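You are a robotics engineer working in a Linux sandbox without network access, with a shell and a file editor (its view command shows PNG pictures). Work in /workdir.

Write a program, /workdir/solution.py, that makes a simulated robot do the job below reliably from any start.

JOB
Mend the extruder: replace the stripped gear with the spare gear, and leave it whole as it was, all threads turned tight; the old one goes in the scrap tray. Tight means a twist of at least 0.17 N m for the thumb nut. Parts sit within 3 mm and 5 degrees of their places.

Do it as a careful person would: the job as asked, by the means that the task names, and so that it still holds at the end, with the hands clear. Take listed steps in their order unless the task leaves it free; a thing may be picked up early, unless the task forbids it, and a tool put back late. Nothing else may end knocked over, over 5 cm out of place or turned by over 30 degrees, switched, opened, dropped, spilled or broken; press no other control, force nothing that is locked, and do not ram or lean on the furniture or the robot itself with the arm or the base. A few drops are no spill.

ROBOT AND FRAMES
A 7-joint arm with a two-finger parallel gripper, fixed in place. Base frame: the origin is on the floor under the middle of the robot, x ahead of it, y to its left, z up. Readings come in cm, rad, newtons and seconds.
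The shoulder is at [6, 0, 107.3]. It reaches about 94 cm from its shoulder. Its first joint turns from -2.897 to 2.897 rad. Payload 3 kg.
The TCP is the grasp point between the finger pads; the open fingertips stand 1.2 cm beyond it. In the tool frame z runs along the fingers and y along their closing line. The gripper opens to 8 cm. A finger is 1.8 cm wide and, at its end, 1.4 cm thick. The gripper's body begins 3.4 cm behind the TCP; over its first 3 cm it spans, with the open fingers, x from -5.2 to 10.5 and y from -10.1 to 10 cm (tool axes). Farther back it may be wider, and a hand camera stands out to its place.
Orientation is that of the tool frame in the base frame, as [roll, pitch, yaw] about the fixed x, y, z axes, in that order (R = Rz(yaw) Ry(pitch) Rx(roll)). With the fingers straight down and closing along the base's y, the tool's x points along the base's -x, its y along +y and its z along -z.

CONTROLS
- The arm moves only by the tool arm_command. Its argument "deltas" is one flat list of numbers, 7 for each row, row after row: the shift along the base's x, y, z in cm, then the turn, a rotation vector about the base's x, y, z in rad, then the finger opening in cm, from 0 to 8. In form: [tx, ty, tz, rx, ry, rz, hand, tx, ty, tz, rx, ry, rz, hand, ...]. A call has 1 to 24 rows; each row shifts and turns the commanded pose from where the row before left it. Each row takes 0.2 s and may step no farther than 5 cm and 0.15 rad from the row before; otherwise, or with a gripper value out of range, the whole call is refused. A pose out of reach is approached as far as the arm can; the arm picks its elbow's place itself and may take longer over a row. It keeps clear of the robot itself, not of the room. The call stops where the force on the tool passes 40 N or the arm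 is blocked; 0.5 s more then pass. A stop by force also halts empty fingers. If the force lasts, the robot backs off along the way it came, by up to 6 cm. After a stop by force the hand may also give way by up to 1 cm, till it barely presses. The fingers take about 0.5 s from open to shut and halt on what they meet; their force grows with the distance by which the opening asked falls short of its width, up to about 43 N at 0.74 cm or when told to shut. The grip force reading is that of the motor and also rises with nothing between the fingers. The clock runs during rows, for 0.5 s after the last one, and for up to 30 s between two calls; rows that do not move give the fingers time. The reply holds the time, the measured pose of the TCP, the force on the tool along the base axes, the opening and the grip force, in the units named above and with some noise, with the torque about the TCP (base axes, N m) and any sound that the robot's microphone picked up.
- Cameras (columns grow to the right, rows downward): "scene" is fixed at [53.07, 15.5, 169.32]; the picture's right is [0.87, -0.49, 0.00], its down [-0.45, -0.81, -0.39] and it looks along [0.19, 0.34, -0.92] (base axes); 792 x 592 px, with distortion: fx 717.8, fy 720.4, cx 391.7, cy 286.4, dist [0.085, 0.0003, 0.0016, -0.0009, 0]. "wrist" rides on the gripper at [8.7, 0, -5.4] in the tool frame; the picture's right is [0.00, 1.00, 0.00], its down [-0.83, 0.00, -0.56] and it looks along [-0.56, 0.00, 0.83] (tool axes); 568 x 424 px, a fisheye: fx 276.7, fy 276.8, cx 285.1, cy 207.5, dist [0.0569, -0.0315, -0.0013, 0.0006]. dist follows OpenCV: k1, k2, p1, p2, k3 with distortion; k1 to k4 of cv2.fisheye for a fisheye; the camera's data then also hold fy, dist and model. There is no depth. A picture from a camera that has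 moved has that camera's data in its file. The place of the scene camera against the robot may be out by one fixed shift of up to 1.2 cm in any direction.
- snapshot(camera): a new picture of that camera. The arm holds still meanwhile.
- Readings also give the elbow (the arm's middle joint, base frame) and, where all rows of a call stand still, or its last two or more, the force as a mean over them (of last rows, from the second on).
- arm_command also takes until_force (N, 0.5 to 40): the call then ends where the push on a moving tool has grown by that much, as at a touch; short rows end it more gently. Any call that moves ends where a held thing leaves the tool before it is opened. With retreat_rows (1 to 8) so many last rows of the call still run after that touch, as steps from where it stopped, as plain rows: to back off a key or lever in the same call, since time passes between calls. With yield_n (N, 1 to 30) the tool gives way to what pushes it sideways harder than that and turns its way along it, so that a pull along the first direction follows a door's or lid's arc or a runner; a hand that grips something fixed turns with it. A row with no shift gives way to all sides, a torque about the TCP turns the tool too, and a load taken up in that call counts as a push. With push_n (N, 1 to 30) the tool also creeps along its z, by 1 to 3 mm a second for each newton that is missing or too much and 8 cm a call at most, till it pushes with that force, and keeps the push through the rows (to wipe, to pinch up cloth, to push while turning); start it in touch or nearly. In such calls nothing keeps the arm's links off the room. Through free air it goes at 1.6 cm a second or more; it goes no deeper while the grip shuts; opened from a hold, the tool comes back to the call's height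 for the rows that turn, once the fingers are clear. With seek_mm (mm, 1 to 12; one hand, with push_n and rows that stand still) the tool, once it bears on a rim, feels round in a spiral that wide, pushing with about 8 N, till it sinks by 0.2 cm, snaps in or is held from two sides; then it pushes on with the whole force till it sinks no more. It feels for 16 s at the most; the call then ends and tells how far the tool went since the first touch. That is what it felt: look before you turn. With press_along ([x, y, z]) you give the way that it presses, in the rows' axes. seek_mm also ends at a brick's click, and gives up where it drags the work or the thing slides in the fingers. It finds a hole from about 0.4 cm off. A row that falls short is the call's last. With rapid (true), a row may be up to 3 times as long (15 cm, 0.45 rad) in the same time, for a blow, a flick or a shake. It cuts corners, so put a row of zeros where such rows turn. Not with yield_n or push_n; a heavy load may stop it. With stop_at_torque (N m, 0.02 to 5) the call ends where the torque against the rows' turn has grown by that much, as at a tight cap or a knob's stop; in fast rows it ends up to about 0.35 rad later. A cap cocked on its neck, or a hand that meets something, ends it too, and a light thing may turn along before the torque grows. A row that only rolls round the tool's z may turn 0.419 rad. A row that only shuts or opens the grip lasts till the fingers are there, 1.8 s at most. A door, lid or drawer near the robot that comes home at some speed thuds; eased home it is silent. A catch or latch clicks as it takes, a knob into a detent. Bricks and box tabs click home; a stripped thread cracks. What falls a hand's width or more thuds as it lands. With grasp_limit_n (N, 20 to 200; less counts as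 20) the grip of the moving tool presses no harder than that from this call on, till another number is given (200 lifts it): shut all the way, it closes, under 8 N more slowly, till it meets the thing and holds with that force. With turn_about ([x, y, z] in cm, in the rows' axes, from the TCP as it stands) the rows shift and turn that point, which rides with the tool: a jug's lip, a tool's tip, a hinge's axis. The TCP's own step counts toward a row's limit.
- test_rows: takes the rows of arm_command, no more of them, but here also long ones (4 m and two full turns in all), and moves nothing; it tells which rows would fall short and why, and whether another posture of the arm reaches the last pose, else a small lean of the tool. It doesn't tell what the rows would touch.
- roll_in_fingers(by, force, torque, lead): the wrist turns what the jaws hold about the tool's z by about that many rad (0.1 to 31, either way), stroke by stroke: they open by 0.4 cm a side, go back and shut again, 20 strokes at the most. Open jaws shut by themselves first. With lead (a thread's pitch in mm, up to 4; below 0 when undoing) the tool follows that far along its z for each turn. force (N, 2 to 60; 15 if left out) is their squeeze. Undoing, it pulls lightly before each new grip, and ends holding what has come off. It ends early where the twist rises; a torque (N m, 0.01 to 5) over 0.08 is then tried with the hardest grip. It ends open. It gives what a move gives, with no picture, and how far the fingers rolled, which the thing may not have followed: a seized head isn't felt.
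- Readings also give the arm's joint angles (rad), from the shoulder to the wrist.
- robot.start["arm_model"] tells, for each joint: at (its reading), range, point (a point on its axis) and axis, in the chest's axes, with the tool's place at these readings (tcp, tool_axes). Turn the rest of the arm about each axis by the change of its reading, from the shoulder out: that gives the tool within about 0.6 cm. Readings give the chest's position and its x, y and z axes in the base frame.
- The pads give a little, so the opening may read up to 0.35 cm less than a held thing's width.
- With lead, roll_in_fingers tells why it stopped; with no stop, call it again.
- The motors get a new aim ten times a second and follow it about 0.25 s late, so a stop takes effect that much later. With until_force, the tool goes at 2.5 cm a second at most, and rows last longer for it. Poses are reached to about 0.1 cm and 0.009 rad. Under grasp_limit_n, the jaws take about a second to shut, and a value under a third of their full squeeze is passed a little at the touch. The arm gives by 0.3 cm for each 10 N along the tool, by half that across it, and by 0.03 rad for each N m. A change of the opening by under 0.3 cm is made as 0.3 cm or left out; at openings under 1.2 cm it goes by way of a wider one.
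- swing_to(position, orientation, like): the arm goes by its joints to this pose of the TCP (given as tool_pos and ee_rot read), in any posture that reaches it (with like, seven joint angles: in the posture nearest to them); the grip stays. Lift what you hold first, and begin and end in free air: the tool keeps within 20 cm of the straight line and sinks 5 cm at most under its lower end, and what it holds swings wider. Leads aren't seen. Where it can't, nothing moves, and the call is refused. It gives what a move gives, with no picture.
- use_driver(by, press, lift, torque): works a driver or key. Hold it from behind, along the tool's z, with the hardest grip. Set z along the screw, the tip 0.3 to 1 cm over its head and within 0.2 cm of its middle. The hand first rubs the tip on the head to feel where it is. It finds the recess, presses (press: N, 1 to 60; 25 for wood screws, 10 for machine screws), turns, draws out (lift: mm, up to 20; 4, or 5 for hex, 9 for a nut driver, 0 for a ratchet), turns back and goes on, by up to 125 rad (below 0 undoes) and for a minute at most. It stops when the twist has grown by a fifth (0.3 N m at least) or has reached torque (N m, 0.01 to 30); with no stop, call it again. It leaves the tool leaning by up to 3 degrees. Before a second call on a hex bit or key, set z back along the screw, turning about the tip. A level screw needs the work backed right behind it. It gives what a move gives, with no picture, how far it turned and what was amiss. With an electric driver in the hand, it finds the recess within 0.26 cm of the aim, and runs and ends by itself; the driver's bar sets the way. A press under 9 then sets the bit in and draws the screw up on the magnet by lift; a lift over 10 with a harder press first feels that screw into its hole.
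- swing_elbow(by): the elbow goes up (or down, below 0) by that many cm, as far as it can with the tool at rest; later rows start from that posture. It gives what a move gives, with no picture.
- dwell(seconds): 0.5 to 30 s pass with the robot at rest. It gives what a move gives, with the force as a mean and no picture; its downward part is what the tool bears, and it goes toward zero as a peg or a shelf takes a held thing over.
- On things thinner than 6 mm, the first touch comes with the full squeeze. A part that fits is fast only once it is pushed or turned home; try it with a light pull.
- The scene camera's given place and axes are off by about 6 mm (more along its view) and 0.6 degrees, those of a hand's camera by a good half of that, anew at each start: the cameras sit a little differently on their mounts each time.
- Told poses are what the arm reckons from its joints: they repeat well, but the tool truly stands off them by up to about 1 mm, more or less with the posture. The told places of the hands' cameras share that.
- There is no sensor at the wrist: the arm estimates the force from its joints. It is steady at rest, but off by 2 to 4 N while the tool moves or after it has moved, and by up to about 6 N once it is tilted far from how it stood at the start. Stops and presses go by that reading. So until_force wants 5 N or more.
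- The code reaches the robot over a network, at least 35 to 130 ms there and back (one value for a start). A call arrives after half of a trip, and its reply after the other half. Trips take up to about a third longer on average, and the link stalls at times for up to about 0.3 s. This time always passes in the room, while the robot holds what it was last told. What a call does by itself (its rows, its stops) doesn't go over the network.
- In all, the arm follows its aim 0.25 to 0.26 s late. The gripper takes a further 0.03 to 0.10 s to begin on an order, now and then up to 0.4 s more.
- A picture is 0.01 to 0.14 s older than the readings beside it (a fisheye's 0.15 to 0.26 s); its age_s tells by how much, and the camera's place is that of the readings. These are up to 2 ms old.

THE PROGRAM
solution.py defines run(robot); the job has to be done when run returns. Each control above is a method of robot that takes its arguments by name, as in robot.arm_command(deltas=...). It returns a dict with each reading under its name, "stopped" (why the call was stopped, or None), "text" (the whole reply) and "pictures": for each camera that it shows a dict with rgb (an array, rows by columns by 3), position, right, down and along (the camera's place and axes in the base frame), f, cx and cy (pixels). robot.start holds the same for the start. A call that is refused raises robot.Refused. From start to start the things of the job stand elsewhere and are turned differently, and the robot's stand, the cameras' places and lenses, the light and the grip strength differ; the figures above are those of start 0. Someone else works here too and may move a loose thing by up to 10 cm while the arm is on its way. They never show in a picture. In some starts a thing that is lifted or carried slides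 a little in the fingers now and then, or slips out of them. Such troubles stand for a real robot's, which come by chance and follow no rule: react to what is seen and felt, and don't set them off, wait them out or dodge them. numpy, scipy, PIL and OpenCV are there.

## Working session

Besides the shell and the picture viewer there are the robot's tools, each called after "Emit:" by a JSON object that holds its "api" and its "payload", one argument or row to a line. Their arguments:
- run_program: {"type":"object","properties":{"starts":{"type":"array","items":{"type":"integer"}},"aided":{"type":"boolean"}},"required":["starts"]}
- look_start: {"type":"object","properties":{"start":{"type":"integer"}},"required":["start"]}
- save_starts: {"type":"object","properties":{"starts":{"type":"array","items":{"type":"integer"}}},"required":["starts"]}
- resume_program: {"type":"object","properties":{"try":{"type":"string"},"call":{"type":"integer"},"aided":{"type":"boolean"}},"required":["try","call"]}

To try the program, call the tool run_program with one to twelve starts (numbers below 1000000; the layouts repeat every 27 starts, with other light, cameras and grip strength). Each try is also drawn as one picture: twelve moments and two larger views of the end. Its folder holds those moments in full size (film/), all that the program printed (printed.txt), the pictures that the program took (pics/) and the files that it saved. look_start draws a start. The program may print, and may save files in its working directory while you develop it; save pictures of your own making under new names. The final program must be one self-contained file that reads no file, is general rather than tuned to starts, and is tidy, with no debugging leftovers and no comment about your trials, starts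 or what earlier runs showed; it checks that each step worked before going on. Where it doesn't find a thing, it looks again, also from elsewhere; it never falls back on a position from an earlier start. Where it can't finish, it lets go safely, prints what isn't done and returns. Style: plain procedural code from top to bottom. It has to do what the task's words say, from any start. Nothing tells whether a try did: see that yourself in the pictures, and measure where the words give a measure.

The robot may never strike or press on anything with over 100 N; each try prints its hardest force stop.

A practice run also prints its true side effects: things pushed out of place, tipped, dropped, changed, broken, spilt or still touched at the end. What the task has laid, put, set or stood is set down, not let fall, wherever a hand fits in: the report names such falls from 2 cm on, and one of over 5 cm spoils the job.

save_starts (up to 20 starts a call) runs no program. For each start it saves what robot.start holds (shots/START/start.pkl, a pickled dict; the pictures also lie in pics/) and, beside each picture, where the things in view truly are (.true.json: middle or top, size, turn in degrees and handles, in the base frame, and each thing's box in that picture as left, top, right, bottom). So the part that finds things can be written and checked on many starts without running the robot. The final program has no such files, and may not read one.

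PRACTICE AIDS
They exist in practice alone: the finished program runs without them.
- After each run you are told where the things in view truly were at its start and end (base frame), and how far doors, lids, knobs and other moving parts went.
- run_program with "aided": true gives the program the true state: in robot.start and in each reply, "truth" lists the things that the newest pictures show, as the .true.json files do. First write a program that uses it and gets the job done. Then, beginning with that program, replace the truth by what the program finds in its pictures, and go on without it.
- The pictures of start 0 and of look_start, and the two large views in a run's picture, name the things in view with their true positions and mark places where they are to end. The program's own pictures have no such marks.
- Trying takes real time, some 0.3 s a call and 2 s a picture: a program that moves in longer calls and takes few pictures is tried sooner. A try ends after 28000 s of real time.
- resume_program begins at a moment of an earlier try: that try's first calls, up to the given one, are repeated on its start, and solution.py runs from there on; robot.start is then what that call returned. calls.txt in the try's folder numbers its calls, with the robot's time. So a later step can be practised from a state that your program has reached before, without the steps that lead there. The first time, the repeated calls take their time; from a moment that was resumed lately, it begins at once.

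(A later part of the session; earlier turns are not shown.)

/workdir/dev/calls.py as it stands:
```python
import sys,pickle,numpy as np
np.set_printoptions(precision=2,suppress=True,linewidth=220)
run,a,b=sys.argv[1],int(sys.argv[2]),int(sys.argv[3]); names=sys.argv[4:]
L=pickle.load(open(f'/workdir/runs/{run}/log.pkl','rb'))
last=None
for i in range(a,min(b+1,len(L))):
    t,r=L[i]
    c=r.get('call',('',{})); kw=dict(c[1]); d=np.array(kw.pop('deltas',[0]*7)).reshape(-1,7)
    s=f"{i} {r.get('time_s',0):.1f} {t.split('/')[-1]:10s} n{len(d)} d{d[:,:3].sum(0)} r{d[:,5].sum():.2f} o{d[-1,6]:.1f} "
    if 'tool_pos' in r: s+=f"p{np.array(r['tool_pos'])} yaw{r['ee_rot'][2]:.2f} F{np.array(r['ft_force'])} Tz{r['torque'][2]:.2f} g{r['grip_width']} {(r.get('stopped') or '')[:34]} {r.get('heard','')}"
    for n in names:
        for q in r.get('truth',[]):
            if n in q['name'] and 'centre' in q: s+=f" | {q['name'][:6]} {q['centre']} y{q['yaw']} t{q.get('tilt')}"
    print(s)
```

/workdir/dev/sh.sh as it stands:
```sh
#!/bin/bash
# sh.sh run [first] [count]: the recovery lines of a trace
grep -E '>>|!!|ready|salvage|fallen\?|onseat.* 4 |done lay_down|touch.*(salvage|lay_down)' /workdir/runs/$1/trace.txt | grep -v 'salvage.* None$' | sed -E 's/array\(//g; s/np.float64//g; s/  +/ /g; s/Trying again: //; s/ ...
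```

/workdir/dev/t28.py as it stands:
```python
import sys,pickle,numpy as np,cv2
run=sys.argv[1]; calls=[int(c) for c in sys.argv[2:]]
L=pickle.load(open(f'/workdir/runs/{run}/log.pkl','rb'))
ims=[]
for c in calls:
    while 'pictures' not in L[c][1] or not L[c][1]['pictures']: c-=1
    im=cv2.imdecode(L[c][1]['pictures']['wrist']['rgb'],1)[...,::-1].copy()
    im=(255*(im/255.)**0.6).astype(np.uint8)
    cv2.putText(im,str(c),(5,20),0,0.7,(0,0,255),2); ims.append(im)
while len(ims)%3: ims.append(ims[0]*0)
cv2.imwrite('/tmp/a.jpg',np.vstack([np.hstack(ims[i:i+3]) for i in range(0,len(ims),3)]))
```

```bash
cd /workdir; dev/sh.sh 033_start270 1 300 | grep -v onseat | grep -A12 'ready? cover False' | head -13; for r in runs/033_*; do grep -A9 'salvage rake (' $r/trace.txt | grep -E 'rake \(|fallen\?|ready' | head -3 | sed -E 's/array\(//g; s/np.float64//g; s/  +/ /g; s/([0-9]\.[0-9][0-9])[0-9]+/\1/g; s/foot.*//' | cut -c1-130 | sed "s/^/${r: -3} /"; done; cd dev; python3 calls.py 033_start277 707 713 | cut -c1-150; python3 t28.py 033_start274 254 256 258 260 277 279
```

```text
233 524s ready? cover False
233 524s salvage rake ([66.87, 29.87, 78.23]), (0.7160527123798852), (0.3), [-9.66, -2.59, 0. ]))
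240 553s touch retrieve/salvage/rake/feel_to goal 77.57 [66.89 29.81 78.31] [0.7, -0.5, 1.9]
253 577s fallen? cover [62.1 28.4 76.8 3.1] -> [62. 28.5 76.4] tilt 180 share 0.74 TRUE [62.0, 28.6, 76.4] tilt 0
253 577s ready? cover False
253 577s salvage rake ([62.05, 28.5 , 78.01]), (0.47036864196888506), (0.0), [-3.46, -2. , 0. ]))
258 601s touch retrieve/salvage/rake/feel_to goal 77.36 [62.06 28.52 78.11] [0.2, -0.1, 0.5]
260 602s !! retrieve/salvage/rake/feel_way None {'heard': 'thud, thud'}
290 657s fallen? cover [91.9 32.9 85. 2.3] -> [92.1 32.9 85.2] tilt 12 share 0.30 TRUE [62.0, 28.5, 76.4] tilt 0
309 695s fallen? cover [58.3 74.1 86.5 0.7] -> [58. 74.2 86.2] tilt 2 share 0.09 TRUE [62.0, 28.5, 76.4] tilt 0
309 695s fallen? cover [47.1 75.7 82.3 2.5] -> [46.6 76. 81.5] tilt 93 share 0.09 TRUE [62.0, 28.5, 76.4] tilt 0
309 695s fallen? cover [43.1 73.3 80.5 1.6] -> [42.9 73.4 79.6] tilt 154 share 0.13 TRUE [62.0, 28.5, 76.4] tilt 0
309 695s fallen? cover [48.3 65.3 79. 0.9] -> [47.9 64.8 79.1] tilt 21 share 0.07 TRUE [62.0, 28.5, 76.4] tilt 0
270 233 524s salvage rake ([66.87, 29.87, 78.23]), (0.71), (0.3), [-9.66, -2.59, 0. ]))
270 253 577s fallen? cover [62.1 28.4 76.8 3.1] -> [62. 28.5 76.4] tilt 180 share 0.74 TRUE [62.0, 28.6, 76.4] 
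270 253 577s ready? cover False
271 161 371s salvage rake ([52.11, 40.14, 78.26]), (0.97), (0.3), [ 7.07, -7.07, 0. ]))
271 181 426s fallen? cover [58.4 33.4 76.8 2.7] -> [58.4 33.3 76.4] tilt 180 share 0.93 TRUE [58.4, 33.3, 76.4] 
271 185 441s ready? cover True
274 797 1450s salvage rake ([54.04, 48.56, 78.48]), (0.79), (0.3), [ 8.66, -5. , 0. ]))
274 817 1501s fallen? cover [61.4 44. 76.8 2.4] -> [61.5 43.9 76.5] tilt 1 share 0.90 TRUE [61.5, 43.8, 76.4] 
274 821 1516s ready? cover True
282 182 405s salvage rake ([63.4 , 37.68, 78.33]), (0.58), (0.3), [ 1.81, -6.76, 0. ]))
282 202 455s fallen? cover [64.8 31.7 76.8 2.1] -> [64.7 31.8 76.4] tilt 180 share 0.93 TRUE [64.7, 31.7, 76.4] 
282 206 469s ready? cover True
285 201 448s salvage rake ([33.69, 61.34, 78.32]), (4.28), (-0.6), [-9.66, -2.59, 0. ]))
285 222 503s fallen? cover [25.6 59.2 76.8 2.5] -> [25.7 59.3 76.4] tilt 180 share 0.70 TRUE [25.7, 59.2, 76.4] 
285 226 518s ready? cover True
286 834 1581s salvage rake ([56.14, 28.28, 78.02]), (0.77), (0.0), [-3.5 , -6.06, 0. ]))
286 852 1631s fallen? cover [52.6 22.3 76.8 2.2] -> [52.7 22.3 76.5] tilt 2 share 0.85 TRUE [52.7, 22.3, 76.4] 
286 856 1646s ready? cover True
707 1432.5 move       n3 d[ 0.   -0.01  0.  ] r-0.00 o0.0 p[51.82 41.53 91.08] yaw-0.47 F[-0.2 -1.1 -0.7] Tz-0.03 g1.29  
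708 1433.7 move       n3 d[ 0.   -0.04 -0.08] r0.00 o0.0 p[51.83 41.42 90.98] yaw-0.47 F[-0.8 -1.  -1.1] Tz0.05 g1.29  
709 1435.7 feel_way   n7 d[ 0.   0.  -3.4] r0.00 o0.0 p[51.88 41.43 87.53] yaw-0.47 F[-2.2  0.1  1.1] Tz-0.08 g1.29  
710 1436.9 move       n3 d[0. 0. 0.] r0.00 o0.0 p[51.88 41.43 87.56] yaw-0.47 F[-2.2  0.1  1.1] Tz-0.08 g1.29  
711 1438.1 move       n3 d[-0.06  0.06  0.04] r0.00 o0.0 p[51.75 41.52 87.56] yaw-0.47 F[-1.8 -1.  -1.9] Tz-0.04 g1.29  
712 1441.2 feel_way   n14 d[ 0.   0.  -3.3] r0.00 o0.0 p[51.76 41.52 85.02] yaw-0.47 F[0.5 0.2 1.2] Tz-0.06 g1.26 stopped in row 13: the force on th 
713 1442.4 set_grip   n1 d[0. 0. 0.] r0.00 o3.0 p[51.76 41.52 85.02] yaw-0.47 F[ 0.2 -1.6 -0.2] Tz0.00 g2.97  
```

View /tmp/a.jpg

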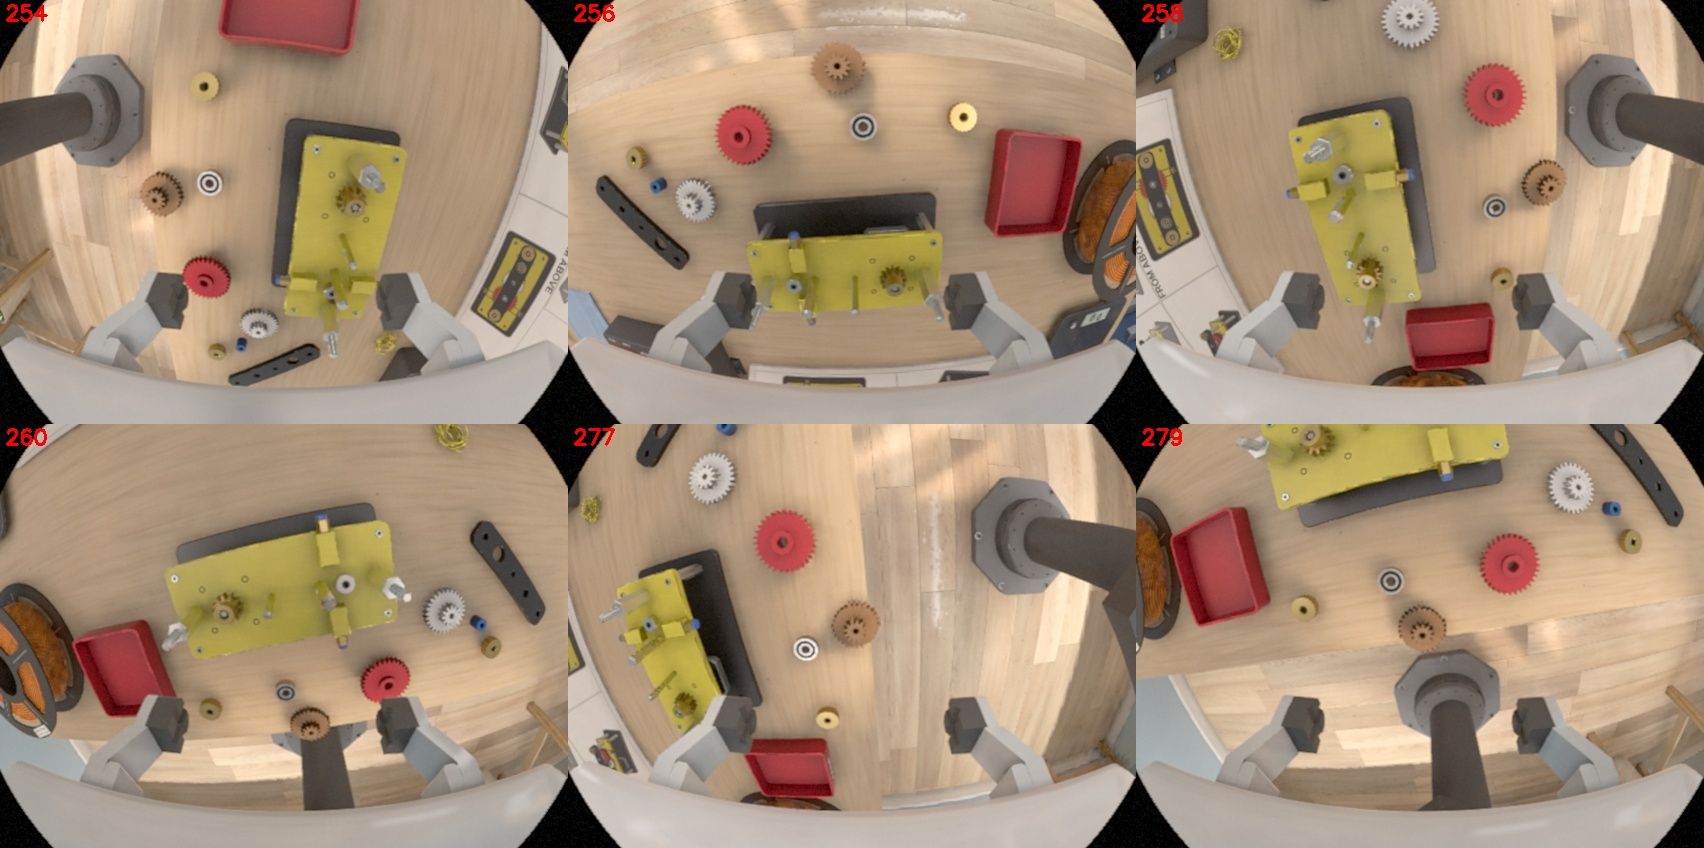

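```bash
cd /workdir && ls && wc -l src/*.py && cat build.sh && cat src/h_fallen.py
```

```text
__pycache__
build.sh
dev
pics
runs
shots
solution.py
src
src_v0
src_v1
src_v10
src_v2
src_v3
src_v4
src_v5
src_v6
src_v7
src_v8
src_v9
start0
summ.py
   53 src/a_head.py
  132 src/b_pictures.py
  267 src/c_models.py
  174 src/d_motion.py
  261 src/e_bench.py
  135 src/f_finding.py
  246 src/g_handling.py
  314 src/h_fallen.py
  117 src/z_run.py
 1699 total
#!/bin/bash
# build.sh [experiment file]  -> solution.py with dev wrapper;  build.sh final -> clean
cd /workdir
if [ "$1" = final ]; then cat src/*.py > solution.py
elif [ -n "$1" ]; then cat src/[a-y]_*.py "$@" dev/wrap.py > solution.py
else cat src/*.py dev/wrap.py > solution.py; fi
python3 -m py_compile solution.py && wc -l solution.py


# ---------------------------------------------------------------- parts that have fallen
# A fallen part may lie any way up, so its pose is a matrix.

REVERSIBLE = ("cover", "spacer", "bearing")
LEANS = np.array([-1.1, -1.0, -0.9, -0.75, -0.6, -0.45, -0.3, -0.15, 0.0, 0.15, 0.3, 0.4, 0.5])


def toothless(name):
    return [(disc(np.linalg.norm(outline, axis=1).mean()) if len(outline) > 60 else outline, *rest)
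            for outline, *rest in SHAPES[name]]


def widest_of(name):
    """The middle of a part's widest prism, and the width of that."""
    outline, low, high, _, _ = max(toothless(name), key=lambda prism: prism[0].max())
    return UP * (low + high) / 2, 2 * outline[:, 1].max()


def tilt_of(name, axis):
    return np.arccos(np.clip(abs(axis[2]) if name in REVERSIBLE else axis[2], -1, 1))


def upright_pose(matrix):
    return np.array([*matrix[:2, 3], TABLE, np.arctan2(matrix[1, 0], matrix[0, 0])])


def lies_over(name, place, half_size):
    pose = state["at"].get(name)
    return pose is not None and (abs(turned(place[:2] - pose[:2], -pose[3])) < half_size).all()


def in_tray(place):
    return lies_over("tray", place, (4.2, 4.7))


def rested(name, matrix):
    """A pose near the table, with the part's lowest point put on what lies beneath that."""
    corners, matrix = corners_of(SHAPES[name], matrix), matrix.copy()
    lowest = corners[:, 2].min()
    foot = corners[corners[:, 2] < lowest + 0.2].mean(0)
    if lowest < TABLE + 2:
        raised = lies_over("stand", foot, (8.5, 5.0)) or lies_over("cover", foot, (7.6, 1.5))
        matrix[2, 3] += TABLE + (0.8 if raised else TRAY_FLOOR * in_tray(foot)) - lowest
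    return matrix


def share_of(views, name, matrix, blur):
    """How well a pose suits the three views that it suits best."""
    return np.sort([compare(view, toothless(name), seen_from(view, matrix), blur)[0] for view in views])[-3:].mean()


def fit_freely(views, name, matrix, blurs, shift=(1, 1, 1), turn=0.4):
    middle = widest_of(name)[0]
    twist = fit(views, toothless(name), lambda view, twist: seen_from(view, matrix @ nudge(twist, middle)),
                np.zeros(6), [*shift, turn, turn, turn / 2 * (name == "cover")], blurs)[0]
    return matrix @ nudge(twist, middle)


def height_on_seat(views, name):
    """How far over its seat the views show a part on its axle or stud; None if they do not show it there."""
    seat = seat_of(name)
    views = [among_others(view, name, seat[2] + 2.5) for view in views]
    matrix = max((frame((*(seat + z * UP), state["at"]["stand"][3])) for z in (0, 0.5, 1, 1.5, 2)),
                 key=lambda matrix: share_of(views, name, matrix, 3.5))
    matrix = fit_freely(views, name, matrix, (3.5, 2, 2), (0.1, 0.1, 0.5), 0.02)
    shown = share_of(views, name, matrix, 2) > 0.35 and max(colour_shown(view, name, matrix) for view in views) > 0.3
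    return max(matrix[2, 3] - seat[2], 0) if shown and np.linalg.norm(matrix[:2, 3] - seat[:2]) < 0.4 else None


def unaccounted(view, colour):
    """A view in which a colour counts only as far as the known things do not account for it."""
    known, alike = among_others(view, None, np.inf)["backdrop"][1::3, 1::3], likeness(view, colour)
    usual = np.bincount(known.ravel(), (alike * view["usable"]).ravel()) / (np.bincount(known.ravel(), view["usable"].ravel()) + 1)
    usual[0] = 0
    return dict(view, **{colour: np.clip(alike - ndimage.maximum_filter(usual[known], 5), 0, 1).astype(np.float32)})


def likely_places(views, name, centre, reach):
    """Rough poses of patches of a part's colour at any height, the likeliest first."""
    colour, _, half_size, rounding = PATCHES[name]
    views, found = [unaccounted(view, colour) for view in views], []
    for z in (0.8, 1.8, 3, 4.5, 6.3, 7.5, 9, 10.5):
        for pose, score in spot(views, colour, z, half_size, rounding, centre, reach):
            cluttered = state["heights"][tuple(cells(pose)[::-1])] > 0
            distance = np.linalg.norm(pose[:2] - centre[:2])
            if radius_of(pose) < 92 and pose[:2] @ state["edge"][0] > state["edge"][1] - 2:
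                found.append((pose + (0, 0, z, 0), score - 0.5 * cluttered - 0.2 * distance / reach))
    poses = []
    for pose, _ in sorted(found, key=lambda found: -found[1]):
        if all(np.linalg.norm((pose - other)[:3] * (1, 1, 0.4)) > 1 + rounding for other in poses):
            poses.append(pose)
    return poses


def fit_fallen(views, name, rough):
    """The pose, any way up, in which a part near a rough place suits the views best; and how well it does.

    In doubt, it is not upside down, and only a gear rests aslant.
    """
    def likeliest(matrices, blur):
        tilts = np.array([tilt_of(name, matrix[:3, 2]) for matrix in matrices])
        oddness = 0.1 * np.sin(2 * tilts) ** 2 * ("gear" not in name) + 0.06 * (tilts > 2.9)
        return matrices[np.argmax([share_of(views, name, matrix, blur) for matrix in matrices] - oddness)]

    def tipped(matrix, tilt, way):
        return matrix @ nudge(np.array([0, 0, 0, *(tilt * unit(way + np.pi / 2)), 0]), middle)

    views = [among_others(view, name, max(rough[2], TABLE + 2.5 * in_tray(rough))) for view in views]
    middle = widest_of(name)[0]
    start = frame(rough - (*middle, 0))
    if name == "cover":
        tips = {0: [0], 0.4: [0, np.pi], 0.6: [np.pi / 2, -np.pi / 2], np.pi / 2: [np.pi / 2]}
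    else:
        ways = np.arange(0, 2 * np.pi, np.pi / 6)
        tips = {0: [0], np.pi / 4: ways, np.pi / 2: ways, 3 * np.pi / 4: ways, np.pi: [0]}
        start = fit_freely(views, name, start, (8, 6, 5), turn=0)
    starts = [likeliest([tipped(start, tilt, way) for way in ways], 2.5) for tilt, ways in tips.items()]
    best = likeliest([rested(name, fit_freely(views, name, matrix, (5, 3.5, 3.5, 2))) for matrix in starts], 1.6)
    both_ways = [rested(name, fit_freely(views, name, matrix, (3.5, 2, 2, 2))) for matrix in (best, tipped(best, np.pi, 0))]
    best = likeliest([fit_freely(views, name, matrix, (2, 1.2), (1, 1, 0), 0) for matrix in both_ways], 1.2)
    return best, share_of(views, name, best, 2)


def make_out(views, name, centre):
    """The pose of a fallen part in the views of a place, or None."""
    best = (None, 0.33)
    for rough in likely_places(views, name, centre, 16)[:6]:
        matrix, share = fit_fallen(views, name, rough)
        in_the_open = not lies_over("stand", matrix[:3, 3], (10.0, 6.5))
        coloured = np.mean([colour_shown(view, name, matrix) for view in views]) > 0.15
        if share > max(best[1], 0.5 * in_the_open) and coloured:
            best = (matrix, share)
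        if best[1] > 0.65:
            break
    return best[0]


def locate(name):
    """The pose of the fallen part, sought round its last place and then all over the bench; None if it is on its seat."""
    tried, centre = [], state["grid"].mean((0, 1))
    for aside in (0.0, 0.0, 0.3, -0.3, 0.15, -0.15, 0.0, 0.0):
        place = state["fallen"]
        views = look_round(place)
        raised = height_on_seat(views, name) if np.linalg.norm(place[:2] - seat_of(name)[:2]) < 12 else None
        if raised is not None:
            state["fitted"][name], state["raised"][name], state["fallen"] = 0.0, raised, None
            return None
        matrix = make_out(views, name, place)
        if matrix is None:
            tried.append(place)
            poses = likely_places(survey(bearing_of(centre) + aside), name, centre, 45) + [seat_of(name), place]
            state["fallen"] = max(poses, key=lambda pose: all(np.linalg.norm(pose[:2] - old[:2]) > 5 for old in tried))[:3]
            continue
        state["fallen"] = matrix[:3, 3]
        if np.linalg.norm(matrix[:2, 3] - place[:2]) < 6:
            return matrix
    raise Trouble(f"the {name} fell and was not found")


def plan_salvage(name, matrix, room, margin, run_up):
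    """The place, heading, lean and opening for gripping a fallen part, and whether that grip can right it.

    A grip across its width can; any other one serves to take the part to where there is room for that.
    """
    axis, best = matrix[:3, 2], (-np.inf, None)
    by_small_wheel = name in ("stripped gear", "spare gear") and axis[2] > 0.95
    middle, width = (1.6 * UP, GRIPS[name][1]) if by_small_wheel else widest_of(name)
    middle = matrix[:3] @ (*middle, 1)
    shifts, depths = np.reshape(np.meshgrid([-6.2, -3, 0, 3, 6.2] if name == "cover" else [0], np.arange(-0.4, 0.7, 0.1)), (2, -1))
    tips = middle + shifts[:, None] * matrix[:3, 0] - depths[:, None] * UP
    for heading in np.arange(0, 2 * np.pi, np.pi / 24):
        closing = tool_axes(heading)[:, 1]
        skew = abs(matrix[:3, 0 if name == "cover" else 2] @ closing)
        across = skew < 0.3
        ends = np.array([-width, width]) / 2 if across else (corners_of(SHAPES[name], matrix) - middle) @ closing
        for lean in LEANS if np.ptp(ends) < 6.5 else ():
            axes = tool_axes(heading, lean)
            tilt = min(tilt_of(name, tool_axes(0, other) @ axes.T @ axis) for other in LEANS[2:]) if across else np.pi
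            places = tips - 1.2 * axes[:, 2] + closing * (ends.min() + ends.max()) / 2
            bite = depths + 0.45 * abs(axis[2]) + 0.6 * abs(np.sin(lean))
            fitting = (bite >= 0.25) & within_reach(places, heading, lean) & within_reach(places - run_up * axes[:, 2], heading, lean)
            for old_place, old_axes in state["tried grips"]:
                fitting &= (np.linalg.norm(places - old_place, axis=1) > 2) | (np.trace(axes.T @ old_axes) < 2.9)
            for gap in (1.4, 0.8):
                free = clearance(room, places - 0.1 * UP, heading, lean, np.ptp(ends) + gap)
                score = (np.minimum(free, 1.5) + gap + 2 * np.minimum(bite, 0.7) - 4 * max(tilt, 0.2)
                         - 4 * skew * np.sqrt(abs(1 - skew ** 2)) - 0.5 * abs(lean) - 0.1 * abs(shifts))
                score[(free < margin) | ~fitting] = -np.inf
                if score.max() > best[0]:
                    best = (score.max(), (places[score.argmax()], heading, lean, np.ptp(ends) + gap, across))
    return best[1]


def plan_raking(name, matrix):
    """The place, heading and lean for pressing the shut fingers on a part, and the way along which to draw it; or None.

    The way ends where the usual grip is free; a cover that stands on its edge is drawn crosswise, to lay it flat.
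    """
    room, yaw = free_room(name, headroom=0, tallest=7), upright_pose(matrix)[3]
    middle, corners = matrix[:3] @ (*widest_of(name)[0], 1), corners_of(SHAPES[name], matrix)
    top = np.array([*middle[:2], min(corners[:, 2].max(), middle[2] + 1.5)])
    ways = np.c_[np.vstack([disc(4.0), disc(7.0), disc(10.0)]), np.zeros(72)]
    ends = (top + ways)[:, :2]
    grips = np.c_[ends, np.full(len(ends), TABLE + GRIPS[name][0])]
    free = np.max([clearance(room, grips, yaw + hold, 0.0, GRIPS[name][2]) for hold in holds_of(name)], axis=0)
    free = np.minimum(free, room_at(room, corners * (1, 1, 0) + TABLE * UP + ways[:, None]).min(1))
    costs = (risk_of_ways(room, top[:2], ends) + 6 * risk_at(room, ends) - 3 * np.minimum(free, 2)
             + 0.2 * np.linalg.norm(ways, axis=1) + abs(ways @ matrix[:3, 0] * matrix[2, 1]))
    for k in sorted(np.nonzero((free > 0.7) & (radius_of(ends) < 78))[0], key=lambda k: costs[k])[:4]:
        for lean in sorted(LEANS, key=abs):
            for heading in bearing_of(top) + np.arange(0, 2 * np.pi, np.pi / 12):
                places = top - tool_axes(heading, lean) @ (0.9 * np.sign(lean), 0, 1.2) + np.outer(np.linspace(0, 1, 5), ways[k])
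                if within_reach(places, heading, lean).all() and clearance(room, places, heading, lean, 0).min() > 0.6:
                    return places[0], heading, lean, ways[k]
    return None


def rake(name, matrix):
    """Draw a part out into the open under the fingertips. Returns whether the hand had room for that."""
    plan = plan_raking(name, matrix)
    if plan:
        place, heading, lean, way = plan
        travel(place + 1.5 * UP, heading, lean, 0.0)
        feel_to(max(place[2] - 1.5, lowest_height(lean)), 5, 0.13)
        move(state["aim"] - 0.1 * UP)
        feel_way(state["aim"] + way, 20)
        state["fallen"] = state["tcp"].copy()
        straighten()
    return plan is not None


def salvage(name, matrix):
    """Take a fallen part up from wherever it lies; if it lies flat and low, it may be raked out instead.

    The map errs on the high side, so where it leaves no room the hand feels its way into less.
    To get under the stand's plate, the fingers take a run-up along their own length.
    """
    clear_map(name, upright_pose(matrix))
    low = corners_of(SHAPES[name], matrix)[:, 2].max() < TABLE + 3.5
    for tallest, margin, run_up in ((np.inf, 0.4, 0), (7, 0.4, 0), (7, 0.2, 4), (7, -0.3, 4), (2, -0.6, 0)):
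        if low and (name == "cover" or margin < 0 and abs(matrix[2, 2]) > 0.8) and rake(name, matrix):
            return
        plan = plan_salvage(name, matrix, free_room(name, headroom=0, tallest=tallest, eaves=run_up), margin, run_up)
        if plan:
            break
    else:
        raise Trouble(f"the hand cannot get at the fallen {name}")
    place, heading, lean, opening, across = plan
    axes = tool_axes(heading, lean)
    outside = place - run_up * axes[:, 2]
    state["tried grips"].append((place, axes))
    travel(outside + (not run_up) * 3 * UP, heading, lean, opening)
    grasp(name, place, (GRIPS[name][1] - 0.5 if across else 0.6, opening - 0.3))
    state.update(held=name, hold=0.0, rightable=across)
    state["tried grips"], state["in hand"] = [], np.c_[axes.T @ matrix[:3, :3], axes.T @ (matrix[:3, 3] - place)]
    if feel_way(outside, 12) or feel_to(max(place[2] + 3, CARRY), 12):
        raise Mishap(f"the {name} sticks on its way up")


def lay_down(name):
    """Set the salvaged part down on bare table, so nearly upright that it rights itself, if the grip allows that."""
    def touch_height(lean):
        return TABLE - corners_of(SHAPES[name], tool_axes(0, lean) @ state["in hand"])[:, 2].min()

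    def tilt(lean):
        return tilt_of(name, tool_axes(0, lean) @ state["in hand"][:, 2]) if state["rightable"] else 1 + abs(lean - state["lean"])

    def cost(lean):
        gap = max(lowest_height(lean) - touch_height(lean), 0)
        return max(tilt(lean), 0.45) + 0.05 * tilt(lean) + 0.2 * gap + 9 * (gap > 1.5)

    for lean in sorted(LEANS, key=cost):
        plan = plan_parking(name, lean, (tool_axes(0, lean) @ state["in hand"])[0, 3], 12 * (tilt(lean) > 0.2))
        if plan:
            break
    else:
        raise Trouble(f"there is no room on the table for the {name}")
    place, heading = plan
    height = max(touch_height(lean), lowest_height(lean))
    travel(np.array([*place[:2], height + 4]), heading, lean, None)
    feel_for_table(height, 1.5)
    state["held"], state["fallen"] = None, place + tool_axes(heading, lean) @ state["in hand"][:, 3]
    set_grip(min(state["reading"]["grip_width"] + 2.0, 8.0))
    straighten()


def stands_ready(name, matrix):
    """Whether a fallen part stands upright on the table where it can be taken as usual; if so, its place is noted."""
    if tilt_of(name, matrix[:3, 2]) > 0.2 or corners_of(SHAPES[name], matrix)[:, 2].min() > TABLE + 0.1:
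        return False
    note(name, upright_pose(matrix))
    plan = plan_grip(name)
    if plan and (not plan[2] or name == "cover") and find(name):
        return True
    del state["at"][name]
    return False


def retrieve(name):
    """Find a part that has fallen, and see to it that it stands upright on bare table."""
    for _ in range(10):
        if state["held"]:
            lay_down(name)
        matrix = locate(name)
        if matrix is None:
            take_off(name)
            return park(name)
        if stands_ready(name, matrix):
            return state.update(fallen=None)
        salvage(name, matrix)
    raise Trouble(f"the {name} does not stand upright")
```

```bash
cd /workdir && cat src/a_head.py src/d_motion.py src/e_bench.py
```

```text
"""Mend the extruder: take it apart, scrap the stripped gear, build it up again with the spare.

Lengths are in cm, angles in rad, places in the robot's base frame. A pose is (x, y, z, yaw).
A heading is the direction in which the hand camera faces while the fingers point down.
"""
import cv2
import numpy as np
from scipy import ndimage
from scipy.spatial.transform import Rotation

TABLE = 76.0
SHOULDER = np.array([6.0, 0.0])
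PLATE = 5.6                    # top of the stand's yellow plate over the table
TRAY_FLOOR = 0.4
CARRY = 91.0                   # at this height of the TCP a held part clears the extruder
UP = np.array([0.0, 0.0, 1.0])

state = {}


class Trouble(Exception):
    """The job cannot go on."""


class Mishap(Exception):
    """A step went wrong and has to be done again."""


def unit(angle):
    return np.array([np.cos(angle), np.sin(angle)])


def wrap(angle, period=2 * np.pi):
    return (angle + period / 2) % period - period / 2


def turned(points, angle):
    c, s = np.cos(angle), np.sin(angle)
    return np.asarray(points, float) @ np.array([[c, s], [-s, c]])


def bearing_of(xy):
    xy = np.asarray(xy)
    return np.arctan2(xy[..., 1] - SHOULDER[1], xy[..., 0] - SHOULDER[0])


def radius_of(xy):
    return np.linalg.norm(np.asarray(xy)[..., :2] - SHOULDER, axis=-1)


def polar(radius, bearing, z):
    return np.array([*(SHOULDER + radius * unit(bearing)), z])


# ---------------------------------------------------------------- moving the arm

def tool_axes(heading, lean=0.0):
    """Fingers down and the camera facing along the heading; a lean tips the fingers forward."""
    return Rotation.from_euler("yz", [-lean, heading]).as_matrix() @ np.diag([-1.0, 1.0, -1.0])


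def wrist_turn(heading, places):
    """How far a heading turns the wrist's last joint from the middle of its range."""
    return wrap(heading - bearing_of(places) - np.pi / 4)


def wrist_of(places, heading, lean):
    """Where the forearm ends, with the TCP at each of these places."""
    along = tool_axes(heading, lean)[:, 2]
    outward = (places - (*SHOULDER, 0)) * (1, 1, 0)
    outward = outward - (outward @ along)[..., None] * along
    return places - 21.4 * along - 8.8 * outward / np.linalg.norm(outward, axis=-1, keepdims=True)


def overreach(places, heading, lean):
    """How much too short the arm is for each of these places."""
    return np.linalg.norm(wrist_of(places, heading, lean) - (*SHOULDER, 107.3), axis=-1) - 70.8


def within_reach(places, heading, lean):
    return (overreach(places, heading, lean) < 0) & (radius_of(places) > 38) & (abs(wrist_turn(heading, places)) < 2.6)


def take_reading(reply):
    state["reading"] = reply
    state["tcp"] = np.array(reply["tool_pos"], float)
    state["tcp axes"] = Rotation.from_euler("xyz", reply["ee_rot"]).as_matrix()
    return reply


def heading_of(axes):
    return np.arctan2(-axes[0, 1], axes[1, 1])


def aim_from_reading():
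    """Take the measured pose for the commanded one, as the robot does after a stop."""
    axes = state["tcp axes"]
    state["aim"], state["aim axes"], state["heading"] = state["tcp"].copy(), axes, heading_of(axes)
    state["lean"] = np.arctan2(axes[:2, 2] @ unit(state["heading"]), -axes[2, 2])


def line(place=None, heading=None, lean=None, opening=None, step=4.0, turn=0.135, rest=0):
    """Waypoints from the commanded pose straight to another, and so many more that rest there."""
    place = state["aim"] if place is None else place
    heading = state["heading"] if heading is None else heading
    swing = (wrist_turn(heading, place) - wrist_turn(state["heading"], state["aim"])
             + wrap(bearing_of(place) - bearing_of(state["aim"])))
    begin = np.array([*state["aim"], state["heading"], state["lean"]])
    way = np.array([*(place - state["aim"]), swing, 0 if lean is None else lean - state["lean"]])
    count = int(np.ceil(max(np.linalg.norm(way[:3]) / step, np.linalg.norm(way[3:]) / turn, 1)))
    poses = [begin + way * min(k / count, 1) for k in range(1, count + rest + 1)]
    return [(pose[:3], pose[3], pose[4], state["opening"] if opening is None else opening) for pose in poses]


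def has_slipped():
    return state["held"] and state["reading"]["grip_width"] < state["least width"]


def follow(waypoints, **options):
    """Run one row for each (place, heading, lean, opening). Returns why it was stopped, if it was."""
    for first in range(0, len(waypoints), 24):
        begin, rows = state["aim"], []
        for place, heading, lean, opening in waypoints[first:first + 24]:
            shift = np.round(place - state["aim"], 2)
            turn = np.round(Rotation.from_matrix(tool_axes(heading, lean) @ state["aim axes"].T).as_rotvec(), 3)
            rows += [*shift, *turn, opening]
            state["aim"] = state["aim"] + shift
            state["aim axes"] = Rotation.from_rotvec(turn).as_matrix() @ state["aim axes"]
            state.update(heading=heading, lean=lean, opening=opening)
        try:
            reply = take_reading(state["robot"].arm_command(deltas=[float(value) for value in rows], **options))
        except state["robot"].Refused as refusal:
            aim_from_reading()
            raise Mishap(f"a move was refused: {refusal}")
        stopped = reply["stopped"] or next((key for key in reply if key.startswith("out of reach")), None)
        if stopped:
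            way = state["aim"] - begin
            if "row's line" in stopped and way @ way > 1e-4:
                state["aim"] = begin + way * ((state["tcp"] - begin) @ way) / (way @ way)
            else:
                aim_from_reading()
        if has_slipped():
            raise Mishap(f"the {state['held']} slipped from the fingers")
        if stopped:
            return stopped
    return None


def move(place=None, heading=None, lean=None, opening=None, **pace):
    """A move through free air."""
    stopped = follow(line(place, heading, lean, opening, **pace))
    if stopped:
        raise Mishap("the arm was stopped: " + stopped)


def settle(place, heading, lean):
    """Go to a pose nearby, and make up for what the arm falls short of it."""
    move(place, heading, lean, step=1.0, rest=2)
    aim_from_reading()
    move(place, heading, lean, rest=2)


def feel_way(place, force=8.0, step=0.5):
    """Go straight to a place. Returns whether something was in the way."""
    return bool(follow(line(place, step=step), until_force=force))


def feel_to(z, *manner):
    return feel_way(np.array([*state["aim"][:2], z]), *manner)


def set_grip(opening, force=25):
    follow(line(opening=opening), grasp_limit_n=force)


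def rise():
    if state["aim"][2] < CARRY - 0.3:
        move(np.array([*state["aim"][:2], CARRY]), step=2.5)


def straighten():
    """Get the empty hand up and a little back, with the fingers straight down."""
    rise()
    move(polar(min(radius_of(state["aim"]), 72), bearing_of(state["aim"]), state["aim"][2]), None, 0.0)


def travel(place, heading, lean, opening):
    """Up, across, and with care down to a pose."""
    far = np.linalg.norm(place[:2] - state["aim"][:2]) > 1.5 or abs(wrap(heading - state["heading"])) > 0.3
    step = 1.6 if state["held"] else 4.0
    if far:
        rise()
    level = max(place[2], min(state["aim"][2], CARRY))
    if far and (state["held"] or max(abs(lean), abs(state["lean"])) > 0.1):
        move(np.array([*turning_place(place[:2], heading, lean), level]), step=step)
        move(None, heading, lean)
    move(np.array([*place[:2], level]), heading, lean, opening, step=step, rest=2)
    if state["aim"][2] > place[2] + 0.3 and feel_to(place[2]):
        raise Mishap("something is in the hand's way")
    settle(place, heading, lean)


def look():
    view = make_view(state["robot"].snapshot(camera="wrist")["pictures"]["wrist"], state["reading"]["grip_width"])
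    view["hand"] = np.array([*state["tcp"], heading_of(state["tcp axes"])])
    return view


def unfold(bearing):
    """Face along a bearing, high over the bench, with the wrist unwound and the elbow up.

    An arm that is caught behind the mast on the robot's stand goes round that, and in over the shoulder.
    """
    robot, place, wrist = state["robot"], polar(50, bearing, 106), state["reading"]["joint angles"][6]
    follow([(state["aim"], state["heading"] + turn, state["lean"], 8.0) for turn in np.linspace(0, wrist, 24)])
    way = [*(place - state["aim"]).tolist(), 0, 0, 0, 8.0]
    if bearing_of(state["aim"]) > 1.9 and "would fall short" in robot.test_rows(deltas=way):
        for radius, side, z in ((48, 2.35, 112), (48, 2.7, 112), (42, 3.05, 118), (10, 3.1, 138), (10, 2, 138), (12, 1, 138)):
            follow(line(polar(radius, side, z), side))
    follow(line(place, bearing, 0.0))
    try:
        take_reading(robot.swing_to(
            position=place.tolist(), orientation=Rotation.from_matrix(tool_axes(bearing)).as_euler("xyz").tolist(),
            like=[float(bearing), 0, 0, 2.1, 0, 1.0, 0]))
        aim_from_reading()
    except robot.Refused:
        move(place, bearing, 0.0)

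# ---------------------------------------------------------------- the bench

CELL = 0.5                     # of the bench's maps


def find_table_edge(views, centre):
    """The table's front edge as (normal, distance), or None.

    The floor is wooden as well, but only on the table do the views agree about the grain.
    """
    grid = make_grid(centre, 45, 0.25)
    grains, weights = [], []
    for view in views:
        tint, seen = plan_view(view, view["tint"] * np.float32([4, 4, 1]), grid, TABLE)
        wood = plan_view(view, likeness(view, "wood"), grid, TABLE)[0] > 0.1
        weights.append(cv2.erode(seen * wood, np.ones((5, 5)))[..., None])
        grains.append(smoothed(tint, weights[-1], 1.5) - smoothed(tint, weights[-1], 8))
    grains, weights = np.array(grains), np.array(weights)
    count = weights.sum(0)
    squares = ((grains - (grains * weights).sum(0) / np.maximum(count, 1)) ** 2 * weights).sum(0)
    known = count[..., 0] >= 2
    discord = np.log(np.clip((squares / np.maximum(count - 1, 1)).sum(-1)[known], 1e-4, 5e-3))
    best = (0.0, None)
    for angle in bearing_of(centre) + np.radians(np.arange(-85, 85, 0.5)):
        depth = grid[known] @ unit(angle)
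        slot = ((depth - depth.min()) / 0.25).astype(int)
        before = np.cumsum(np.bincount(slot))
        excess = np.cumsum(np.bincount(slot, discord - discord.mean()))
        split = excess / np.sqrt(before * (len(slot) - before) + 1) / discord.std()
        if split.max() > best[0]:
            best = (split.max(), (unit(angle), depth.min() + 0.25 * split.argmax()))
    return best[1] if best[0] > 0.4 else None


def carve_heights(views, grid):
    """How high things may stand at each place: all is empty through which some view sees wood."""
    woods = [cv2.morphologyEx((likeness(view, "wood") > 0.4) * view["usable"], cv2.MORPH_OPEN, np.ones((6, 6)))
             for view in views]
    standing = np.ones(grid.shape[:2], bool)
    heights = np.zeros(grid.shape[:2])
    for z in np.arange(0.0, 18.0, 1.0):
        standing &= sum(plan_view(view, wood, grid, TABLE + z)[0] for view, wood in zip(views, woods)) == 0
        heights[standing] = z + 1
    return heights


def map_bench(views, centre):
    """Note how high things stand round a place, and how far each place lies from the table's edge."""
    grid = make_grid(centre, 50, CELL)
    heights = carve_heights(views, grid)
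    leaning_back = 7 + 2 * CELL * ndimage.distance_transform_edt(heights > 0)
    state.update(grid=grid, heights=np.minimum(heights, leaning_back))
    state["edge"] = find_table_edge(views, centre) or state["edge"]
    for name, pose in state["at"].items():
        clear_map(name, pose)


def cells(points):
    """The column and the row of the bench's maps for each point."""
    steps = np.round((points[..., :2] - state["grid"][0, 0]) / CELL).astype(np.int32)
    return np.clip(steps, 0, len(state["grid"]) - 1)


def heights_of(shape):
    heights = np.zeros_like(state["heights"])
    for outline, _, high, top, _ in sorted(shape, key=lambda prism: prism[2]):
        cv2.fillPoly(heights, [cells(outline)], TRAY_FLOOR if top == "inside" else high - TABLE)
        cv2.polylines(heights, [cells(outline)], True, high - TABLE)
    return heights


def clear_map(name, pose):
    """Take what the survey made of a thing off the map, as its own shape stands in for that."""
    distance = CELL * ndimage.distance_transform_edt(heights_of(placed(shape_of(name), pose)) == 0)
    state["heights"][distance <= (3.0 if name == "stand" else 1.5)] = 0


def note(name, pose):
    state["at"][name] = np.array(pose)
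    clear_map(name, pose)


def free_room(without=None, booked=(), headroom=0.7, tallest=np.inf, eaves=0.0):
    """For each level over the table and each place, the distance sideways to whatever comes near that level.

    Up to the height of the eaves, the space under the stand's plate counts as free.
    """
    def heights_of_all(shapes):
        return np.max([np.minimum(state["heights"], tallest), *map(heights_of, shapes)], axis=0)

    shapes = [placed(shape_of(name), pose) for name, pose in state["at"].items() if name != without] + list(booked)
    upper = heights_of_all(shapes)
    lower = heights_of_all([[prism for prism in shape if prism[1] < TABLE + eaves] for shape in shapes])
    taken = [(lower if level < eaves else upper) > max(level - headroom, 0) for level in np.arange(0, 16, CELL)]
    distance = ndimage.distance_transform_edt
    return CELL * np.array([distance(~mask) - distance(mask) for mask in taken])


def hand_points(heading, lean, opening):
    """Points on the outside of the hand, from the TCP."""
    fingers = [(x, side * (opening / 2 + y), z) for side in (-1, 1) for x in (-0.9, 0.9)
               for y, z in ((0, 1.2), (0.7, 1.2), (1.4, 1.2), (2.0, 0.35), (2.6, -0.5), (3.3, -1.15), (4.0, -1.8))]
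    body = [(x, y, -3.4) for x in (-4.1, -2, 0, 2, 4.1) for y in np.linspace(-10.1, 10.1, 11)]
    stalk = [(x, y, -3.4) for x in (-5.2, 6.3, 8.4, 10.5) for y in (-2.5, 0, 2.5)]
    wrist = [(5 * x, 5 * y, z) for x, y in ((-1, 0), (1, 0), (0, -1), (0, 1)) for z in (-8, -13, -18, -23)]
    return np.array(fingers + body + stalk + wrist) @ tool_axes(heading, lean).T


def lowest_height(lean):
    """How low the TCP can go before some part of the hand meets the table."""
    points = hand_points(0, lean, 0)
    return TABLE + np.max(0.1 + 0.04 * np.hypot(points[:, 0], points[:, 2]) - points[:, 2])


def room_at(room, points):
    columns, rows = np.moveaxis(cells(points), -1, 0)
    levels = np.floor((points[..., 2] - TABLE) / CELL).astype(int)
    return np.where(levels < 0, -5, room[np.clip(levels, 0, len(room) - 1), rows, columns])


def clearance(room, places, heading, lean, opening):
    """How far the hand stays from everything, with the TCP at each of these places; leaning back, the forearm too."""
    free = room_at(room, places[..., None, :] + hand_points(heading, lean, opening)).min(-1)
    if lean < -0.4:
        wrist = wrist_of(places, heading, lean)
        for part in (0, 0.1, 0.2):
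            free = np.minimum(free, room_at(room, wrist + part * ((*SHOULDER, 125) - wrist) - 7.5 * UP) - 5)
    return free


def grip_offset(name, heading, lean):
    """From a part's foot to the TCP that holds it."""
    fingertips = GRIPS[name][0] - 1.2 + 0.9 * abs(np.sin(lean))
    return fingertips * UP - 1.2 * tool_axes(heading, lean)[:, 2]


def holds_of(name):
    """The turns of the hand against a part in which it can be held; on a gear, each pad meets two teeth."""
    if name in ("stripped gear", "spare gear"):
        return np.radians([quarter + side for quarter in range(0, 360, 90) for side in (-15, 15)])
    return np.arange(0, 2 * np.pi - 0.01, {"cover": np.pi}.get(name, np.pi / 16))


def seat_heading(name, hold):
    """The heading, along the stand, in which a part so held is turned as it belongs."""
    stand = state["at"]["stand"]
    half_turn = np.pi * (abs(wrist_turn(stand[3], stand)) > np.pi / 2)
    return stand[3] + half_turn + (wrap(hold - half_turn, TURNS[name][0]) if name in TURNS else 0)


def plan_grip(name):
    """The place, heading and lean for taking a part from the table; upright, unless it lies too far for that."""
    pose, room, best = state["at"][name], free_room(name), (0.4, None)
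    for lean in (0.0, -0.3, 0.25, -0.45, -0.6):
        for hold in holds_of(name):
            heading = pose[3] + hold
            place = pose[:3] + grip_offset(name, heading, lean)
            seatable = lean or abs(wrist_turn(seat_heading(name, hold), seat_of(name))) < 2.7
            if within_reach(place, heading, lean) and seatable:
                free = min(clearance(room, place, heading, lean, GRIPS[name][2]), 2.5)
                score = free + 1 - 0.1 * abs(wrap(heading - state["heading"]))
                if free > 0.4 and score > best[0]:
                    best = (score, (place, heading, lean))
        if best[1]:
            return best[1]
    return None


def risk_at(room, points):
    """How much each place lies near other things or near the table's edge."""
    columns, rows = np.moveaxis(cells(points), -1, 0)
    inland = points @ state["edge"][0] - state["edge"][1]
    return np.clip(1 - room[0, rows, columns] / 2.5, 0, 1) + np.clip(1 - inland / 5, 0, 2)


def risk_of_ways(room, begin, ends):
    points = begin + np.linspace(0, 1, 16)[:, None, None] * (ends - begin)
    return risk_at(room, points).mean(0) * np.linalg.norm(ends - begin, axis=1)


def turning_place(end, heading, lean):
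    """A place over bare table by way of which the hand goes to another, and where it has the reach to turn."""
    room, begin = free_room(), state["aim"][:2]
    spots = make_grid((begin + end) / 2, 22, 1.0).reshape(-1, 2)
    spots = spots[radius_of(spots) > 42]
    turning = [(state["heading"], state["lean"])] + [waypoint[1:3] for waypoint in line(None, heading, lean, turn=0.3)]
    short = np.max([overreach(np.c_[spots, np.full(len(spots), CARRY)], *way) + 0.4 + abs(way[1]) for way in turning], axis=0)
    costs = sum(risk_of_ways(room, place, spots) + 0.25 * np.linalg.norm(spots - place, axis=1) for place in (begin, end))
    return spots[np.argmin(costs + 6 * risk_at(room, spots) + 1000 * np.maximum(short, 0))]


def best_parking(name, booked, thrifty, lean=0.0, shift=0.0, berth=0.0):
    """The place and heading for setting a part down on bare table, or None.

    It is near the stand and far from the edge and from other things; to be thrifty, it is at the end of the reach.
    The shift is how far the part's middle is ahead of the fingers; the berth, the room that it needs to tumble.
    A cover that is held aslant is set down so that it can be gripped either way round.
    """
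    room, seat, best = free_room(booked=booked), seat_of(name), (-np.inf, None)
    spots = make_grid(seat, 40, 1.0).reshape(-1, 2)
    costs = 0.5 * np.linalg.norm(spots - seat[:2], axis=1) + 1.2 * risk_of_ways(room, seat[:2], spots)
    outline = np.vstack([prism[0] for prism in SHAPES[name]])
    outline = outline[::1 + len(outline) // 80] + (shift, 0)
    for heading in np.arange(0, 2 * np.pi, np.pi / 12):
        places = np.c_[spots, np.full(len(spots), TABLE)] + grip_offset(name, heading, lean)
        places[:, 2] = np.maximum(places[:, 2], lowest_height(lean))
        near = within_reach(places, heading, lean) & (radius_of(places) < 78.5 + 1.2 * np.sin(lean))
        grips = {(heading, lean), (heading, 0.0)}
        if name == "cover" and lean:
            grips.add((heading + np.pi, 0.0))
            near &= abs(wrist_turn(heading + np.pi, places)) < 2.4
        places = places[near]
        rim = places[:, None, :2] + turned(outline, heading)
        columns, rows = np.moveaxis(cells(rim), -1, 0)
        free = np.min([room[0, rows, columns].min(-1), *(clearance(room, places, *grip, GRIPS[name][2]) for grip in grips)], axis=0)
        inland = ((rim + places[:, None, :2]) / 2 @ state["edge"][0]).min(-1) - state["edge"][1]
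        score = (6 * np.minimum(free, 2.5) + 1.5 * np.minimum(inland, 9) - 1.5 * abs(wrist_turn(heading, places))
                 + 2 * np.clip([room_at(room, places * (1, 1, 0) + (TABLE + 4) * UP), inland], 0, berth).sum(0)
                 - costs[near] - 2 * np.maximum(radius_of(places) - 75, 0))
        if thrifty:
            score = 0.1 * score + radius_of(rim).mean(-1) - 2 * free
        score[(free < 1.0) | (inland < 0)] = -np.inf
        if len(score) and score.max() > best[0]:
            best = (score.max(), (places[score.argmax()], heading))
    return best[1]


def plan_parking(name, *manner):
    """Where to set the held part down, so that there is room for the spare's grip and for the parts yet to come off."""
    fingers = [mark(slab(0.9, 4.6, 0.1), 0.1, "fingers")]
    spare = "spare gear" in state["at"] and plan_grip("spare gear")
    by_size = ("cover", "drive gear", "spare gear", "stripped gear", "first nut", "second nut", "bearing", "spacer")
    to_come = state["fitted"].keys() - {"stripped gear"} if "stripped gear" in state["fitted"] else ()
    for thrifty, others in ((False, to_come), (True, to_come), (True, ())):
        booked, plans = [placed(fingers, (*spare[0][:2], TABLE, spare[1]))] if spare and others else [], {}
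        for part in by_size:
            if part == name or part in others:
                plans[part] = best_parking(part, booked, thrifty, *(manner if part == name else ()))
                if plans[part] is None:
                    break
                booked.append(placed(SHAPES[part] + fingers, (*plans[part][0][:2], TABLE, plans[part][1])))
        else:
            return plans[name]
    return None


def plan_scrapping():
    """The place and heading for letting the stripped gear go in the tray, as low as the hand fits in."""
    tray, room, best = state["at"]["tray"], free_room("tray"), (-np.inf, None)
    spots = tray[:2] + turned(make_grid((0, 0), 0.8, 0.8).reshape(-1, 2), tray[3])
    for gap in (0.0, 0.5, 1.0):
        places = np.c_[spots, np.full(len(spots), TABLE + TRAY_FLOOR + GRIPS["stripped gear"][0] + gap)]
        for heading in tray[3] + np.arange(0, 2 * np.pi, np.pi / 12):
            score = (np.minimum(clearance(room, places, heading, 0.0, 3.0), 2.5) - 1.2 * gap
                     - 0.4 * np.linalg.norm(spots - tray[:2], axis=1) - 0.1 * abs(wrap(heading - state["heading"])))
            score[~within_reach(places, heading, 0.0)] = -np.inf
            if score.max() > best[0]:
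                best = (score.max(), (places[score.argmax()], heading))
    return best[1]
```

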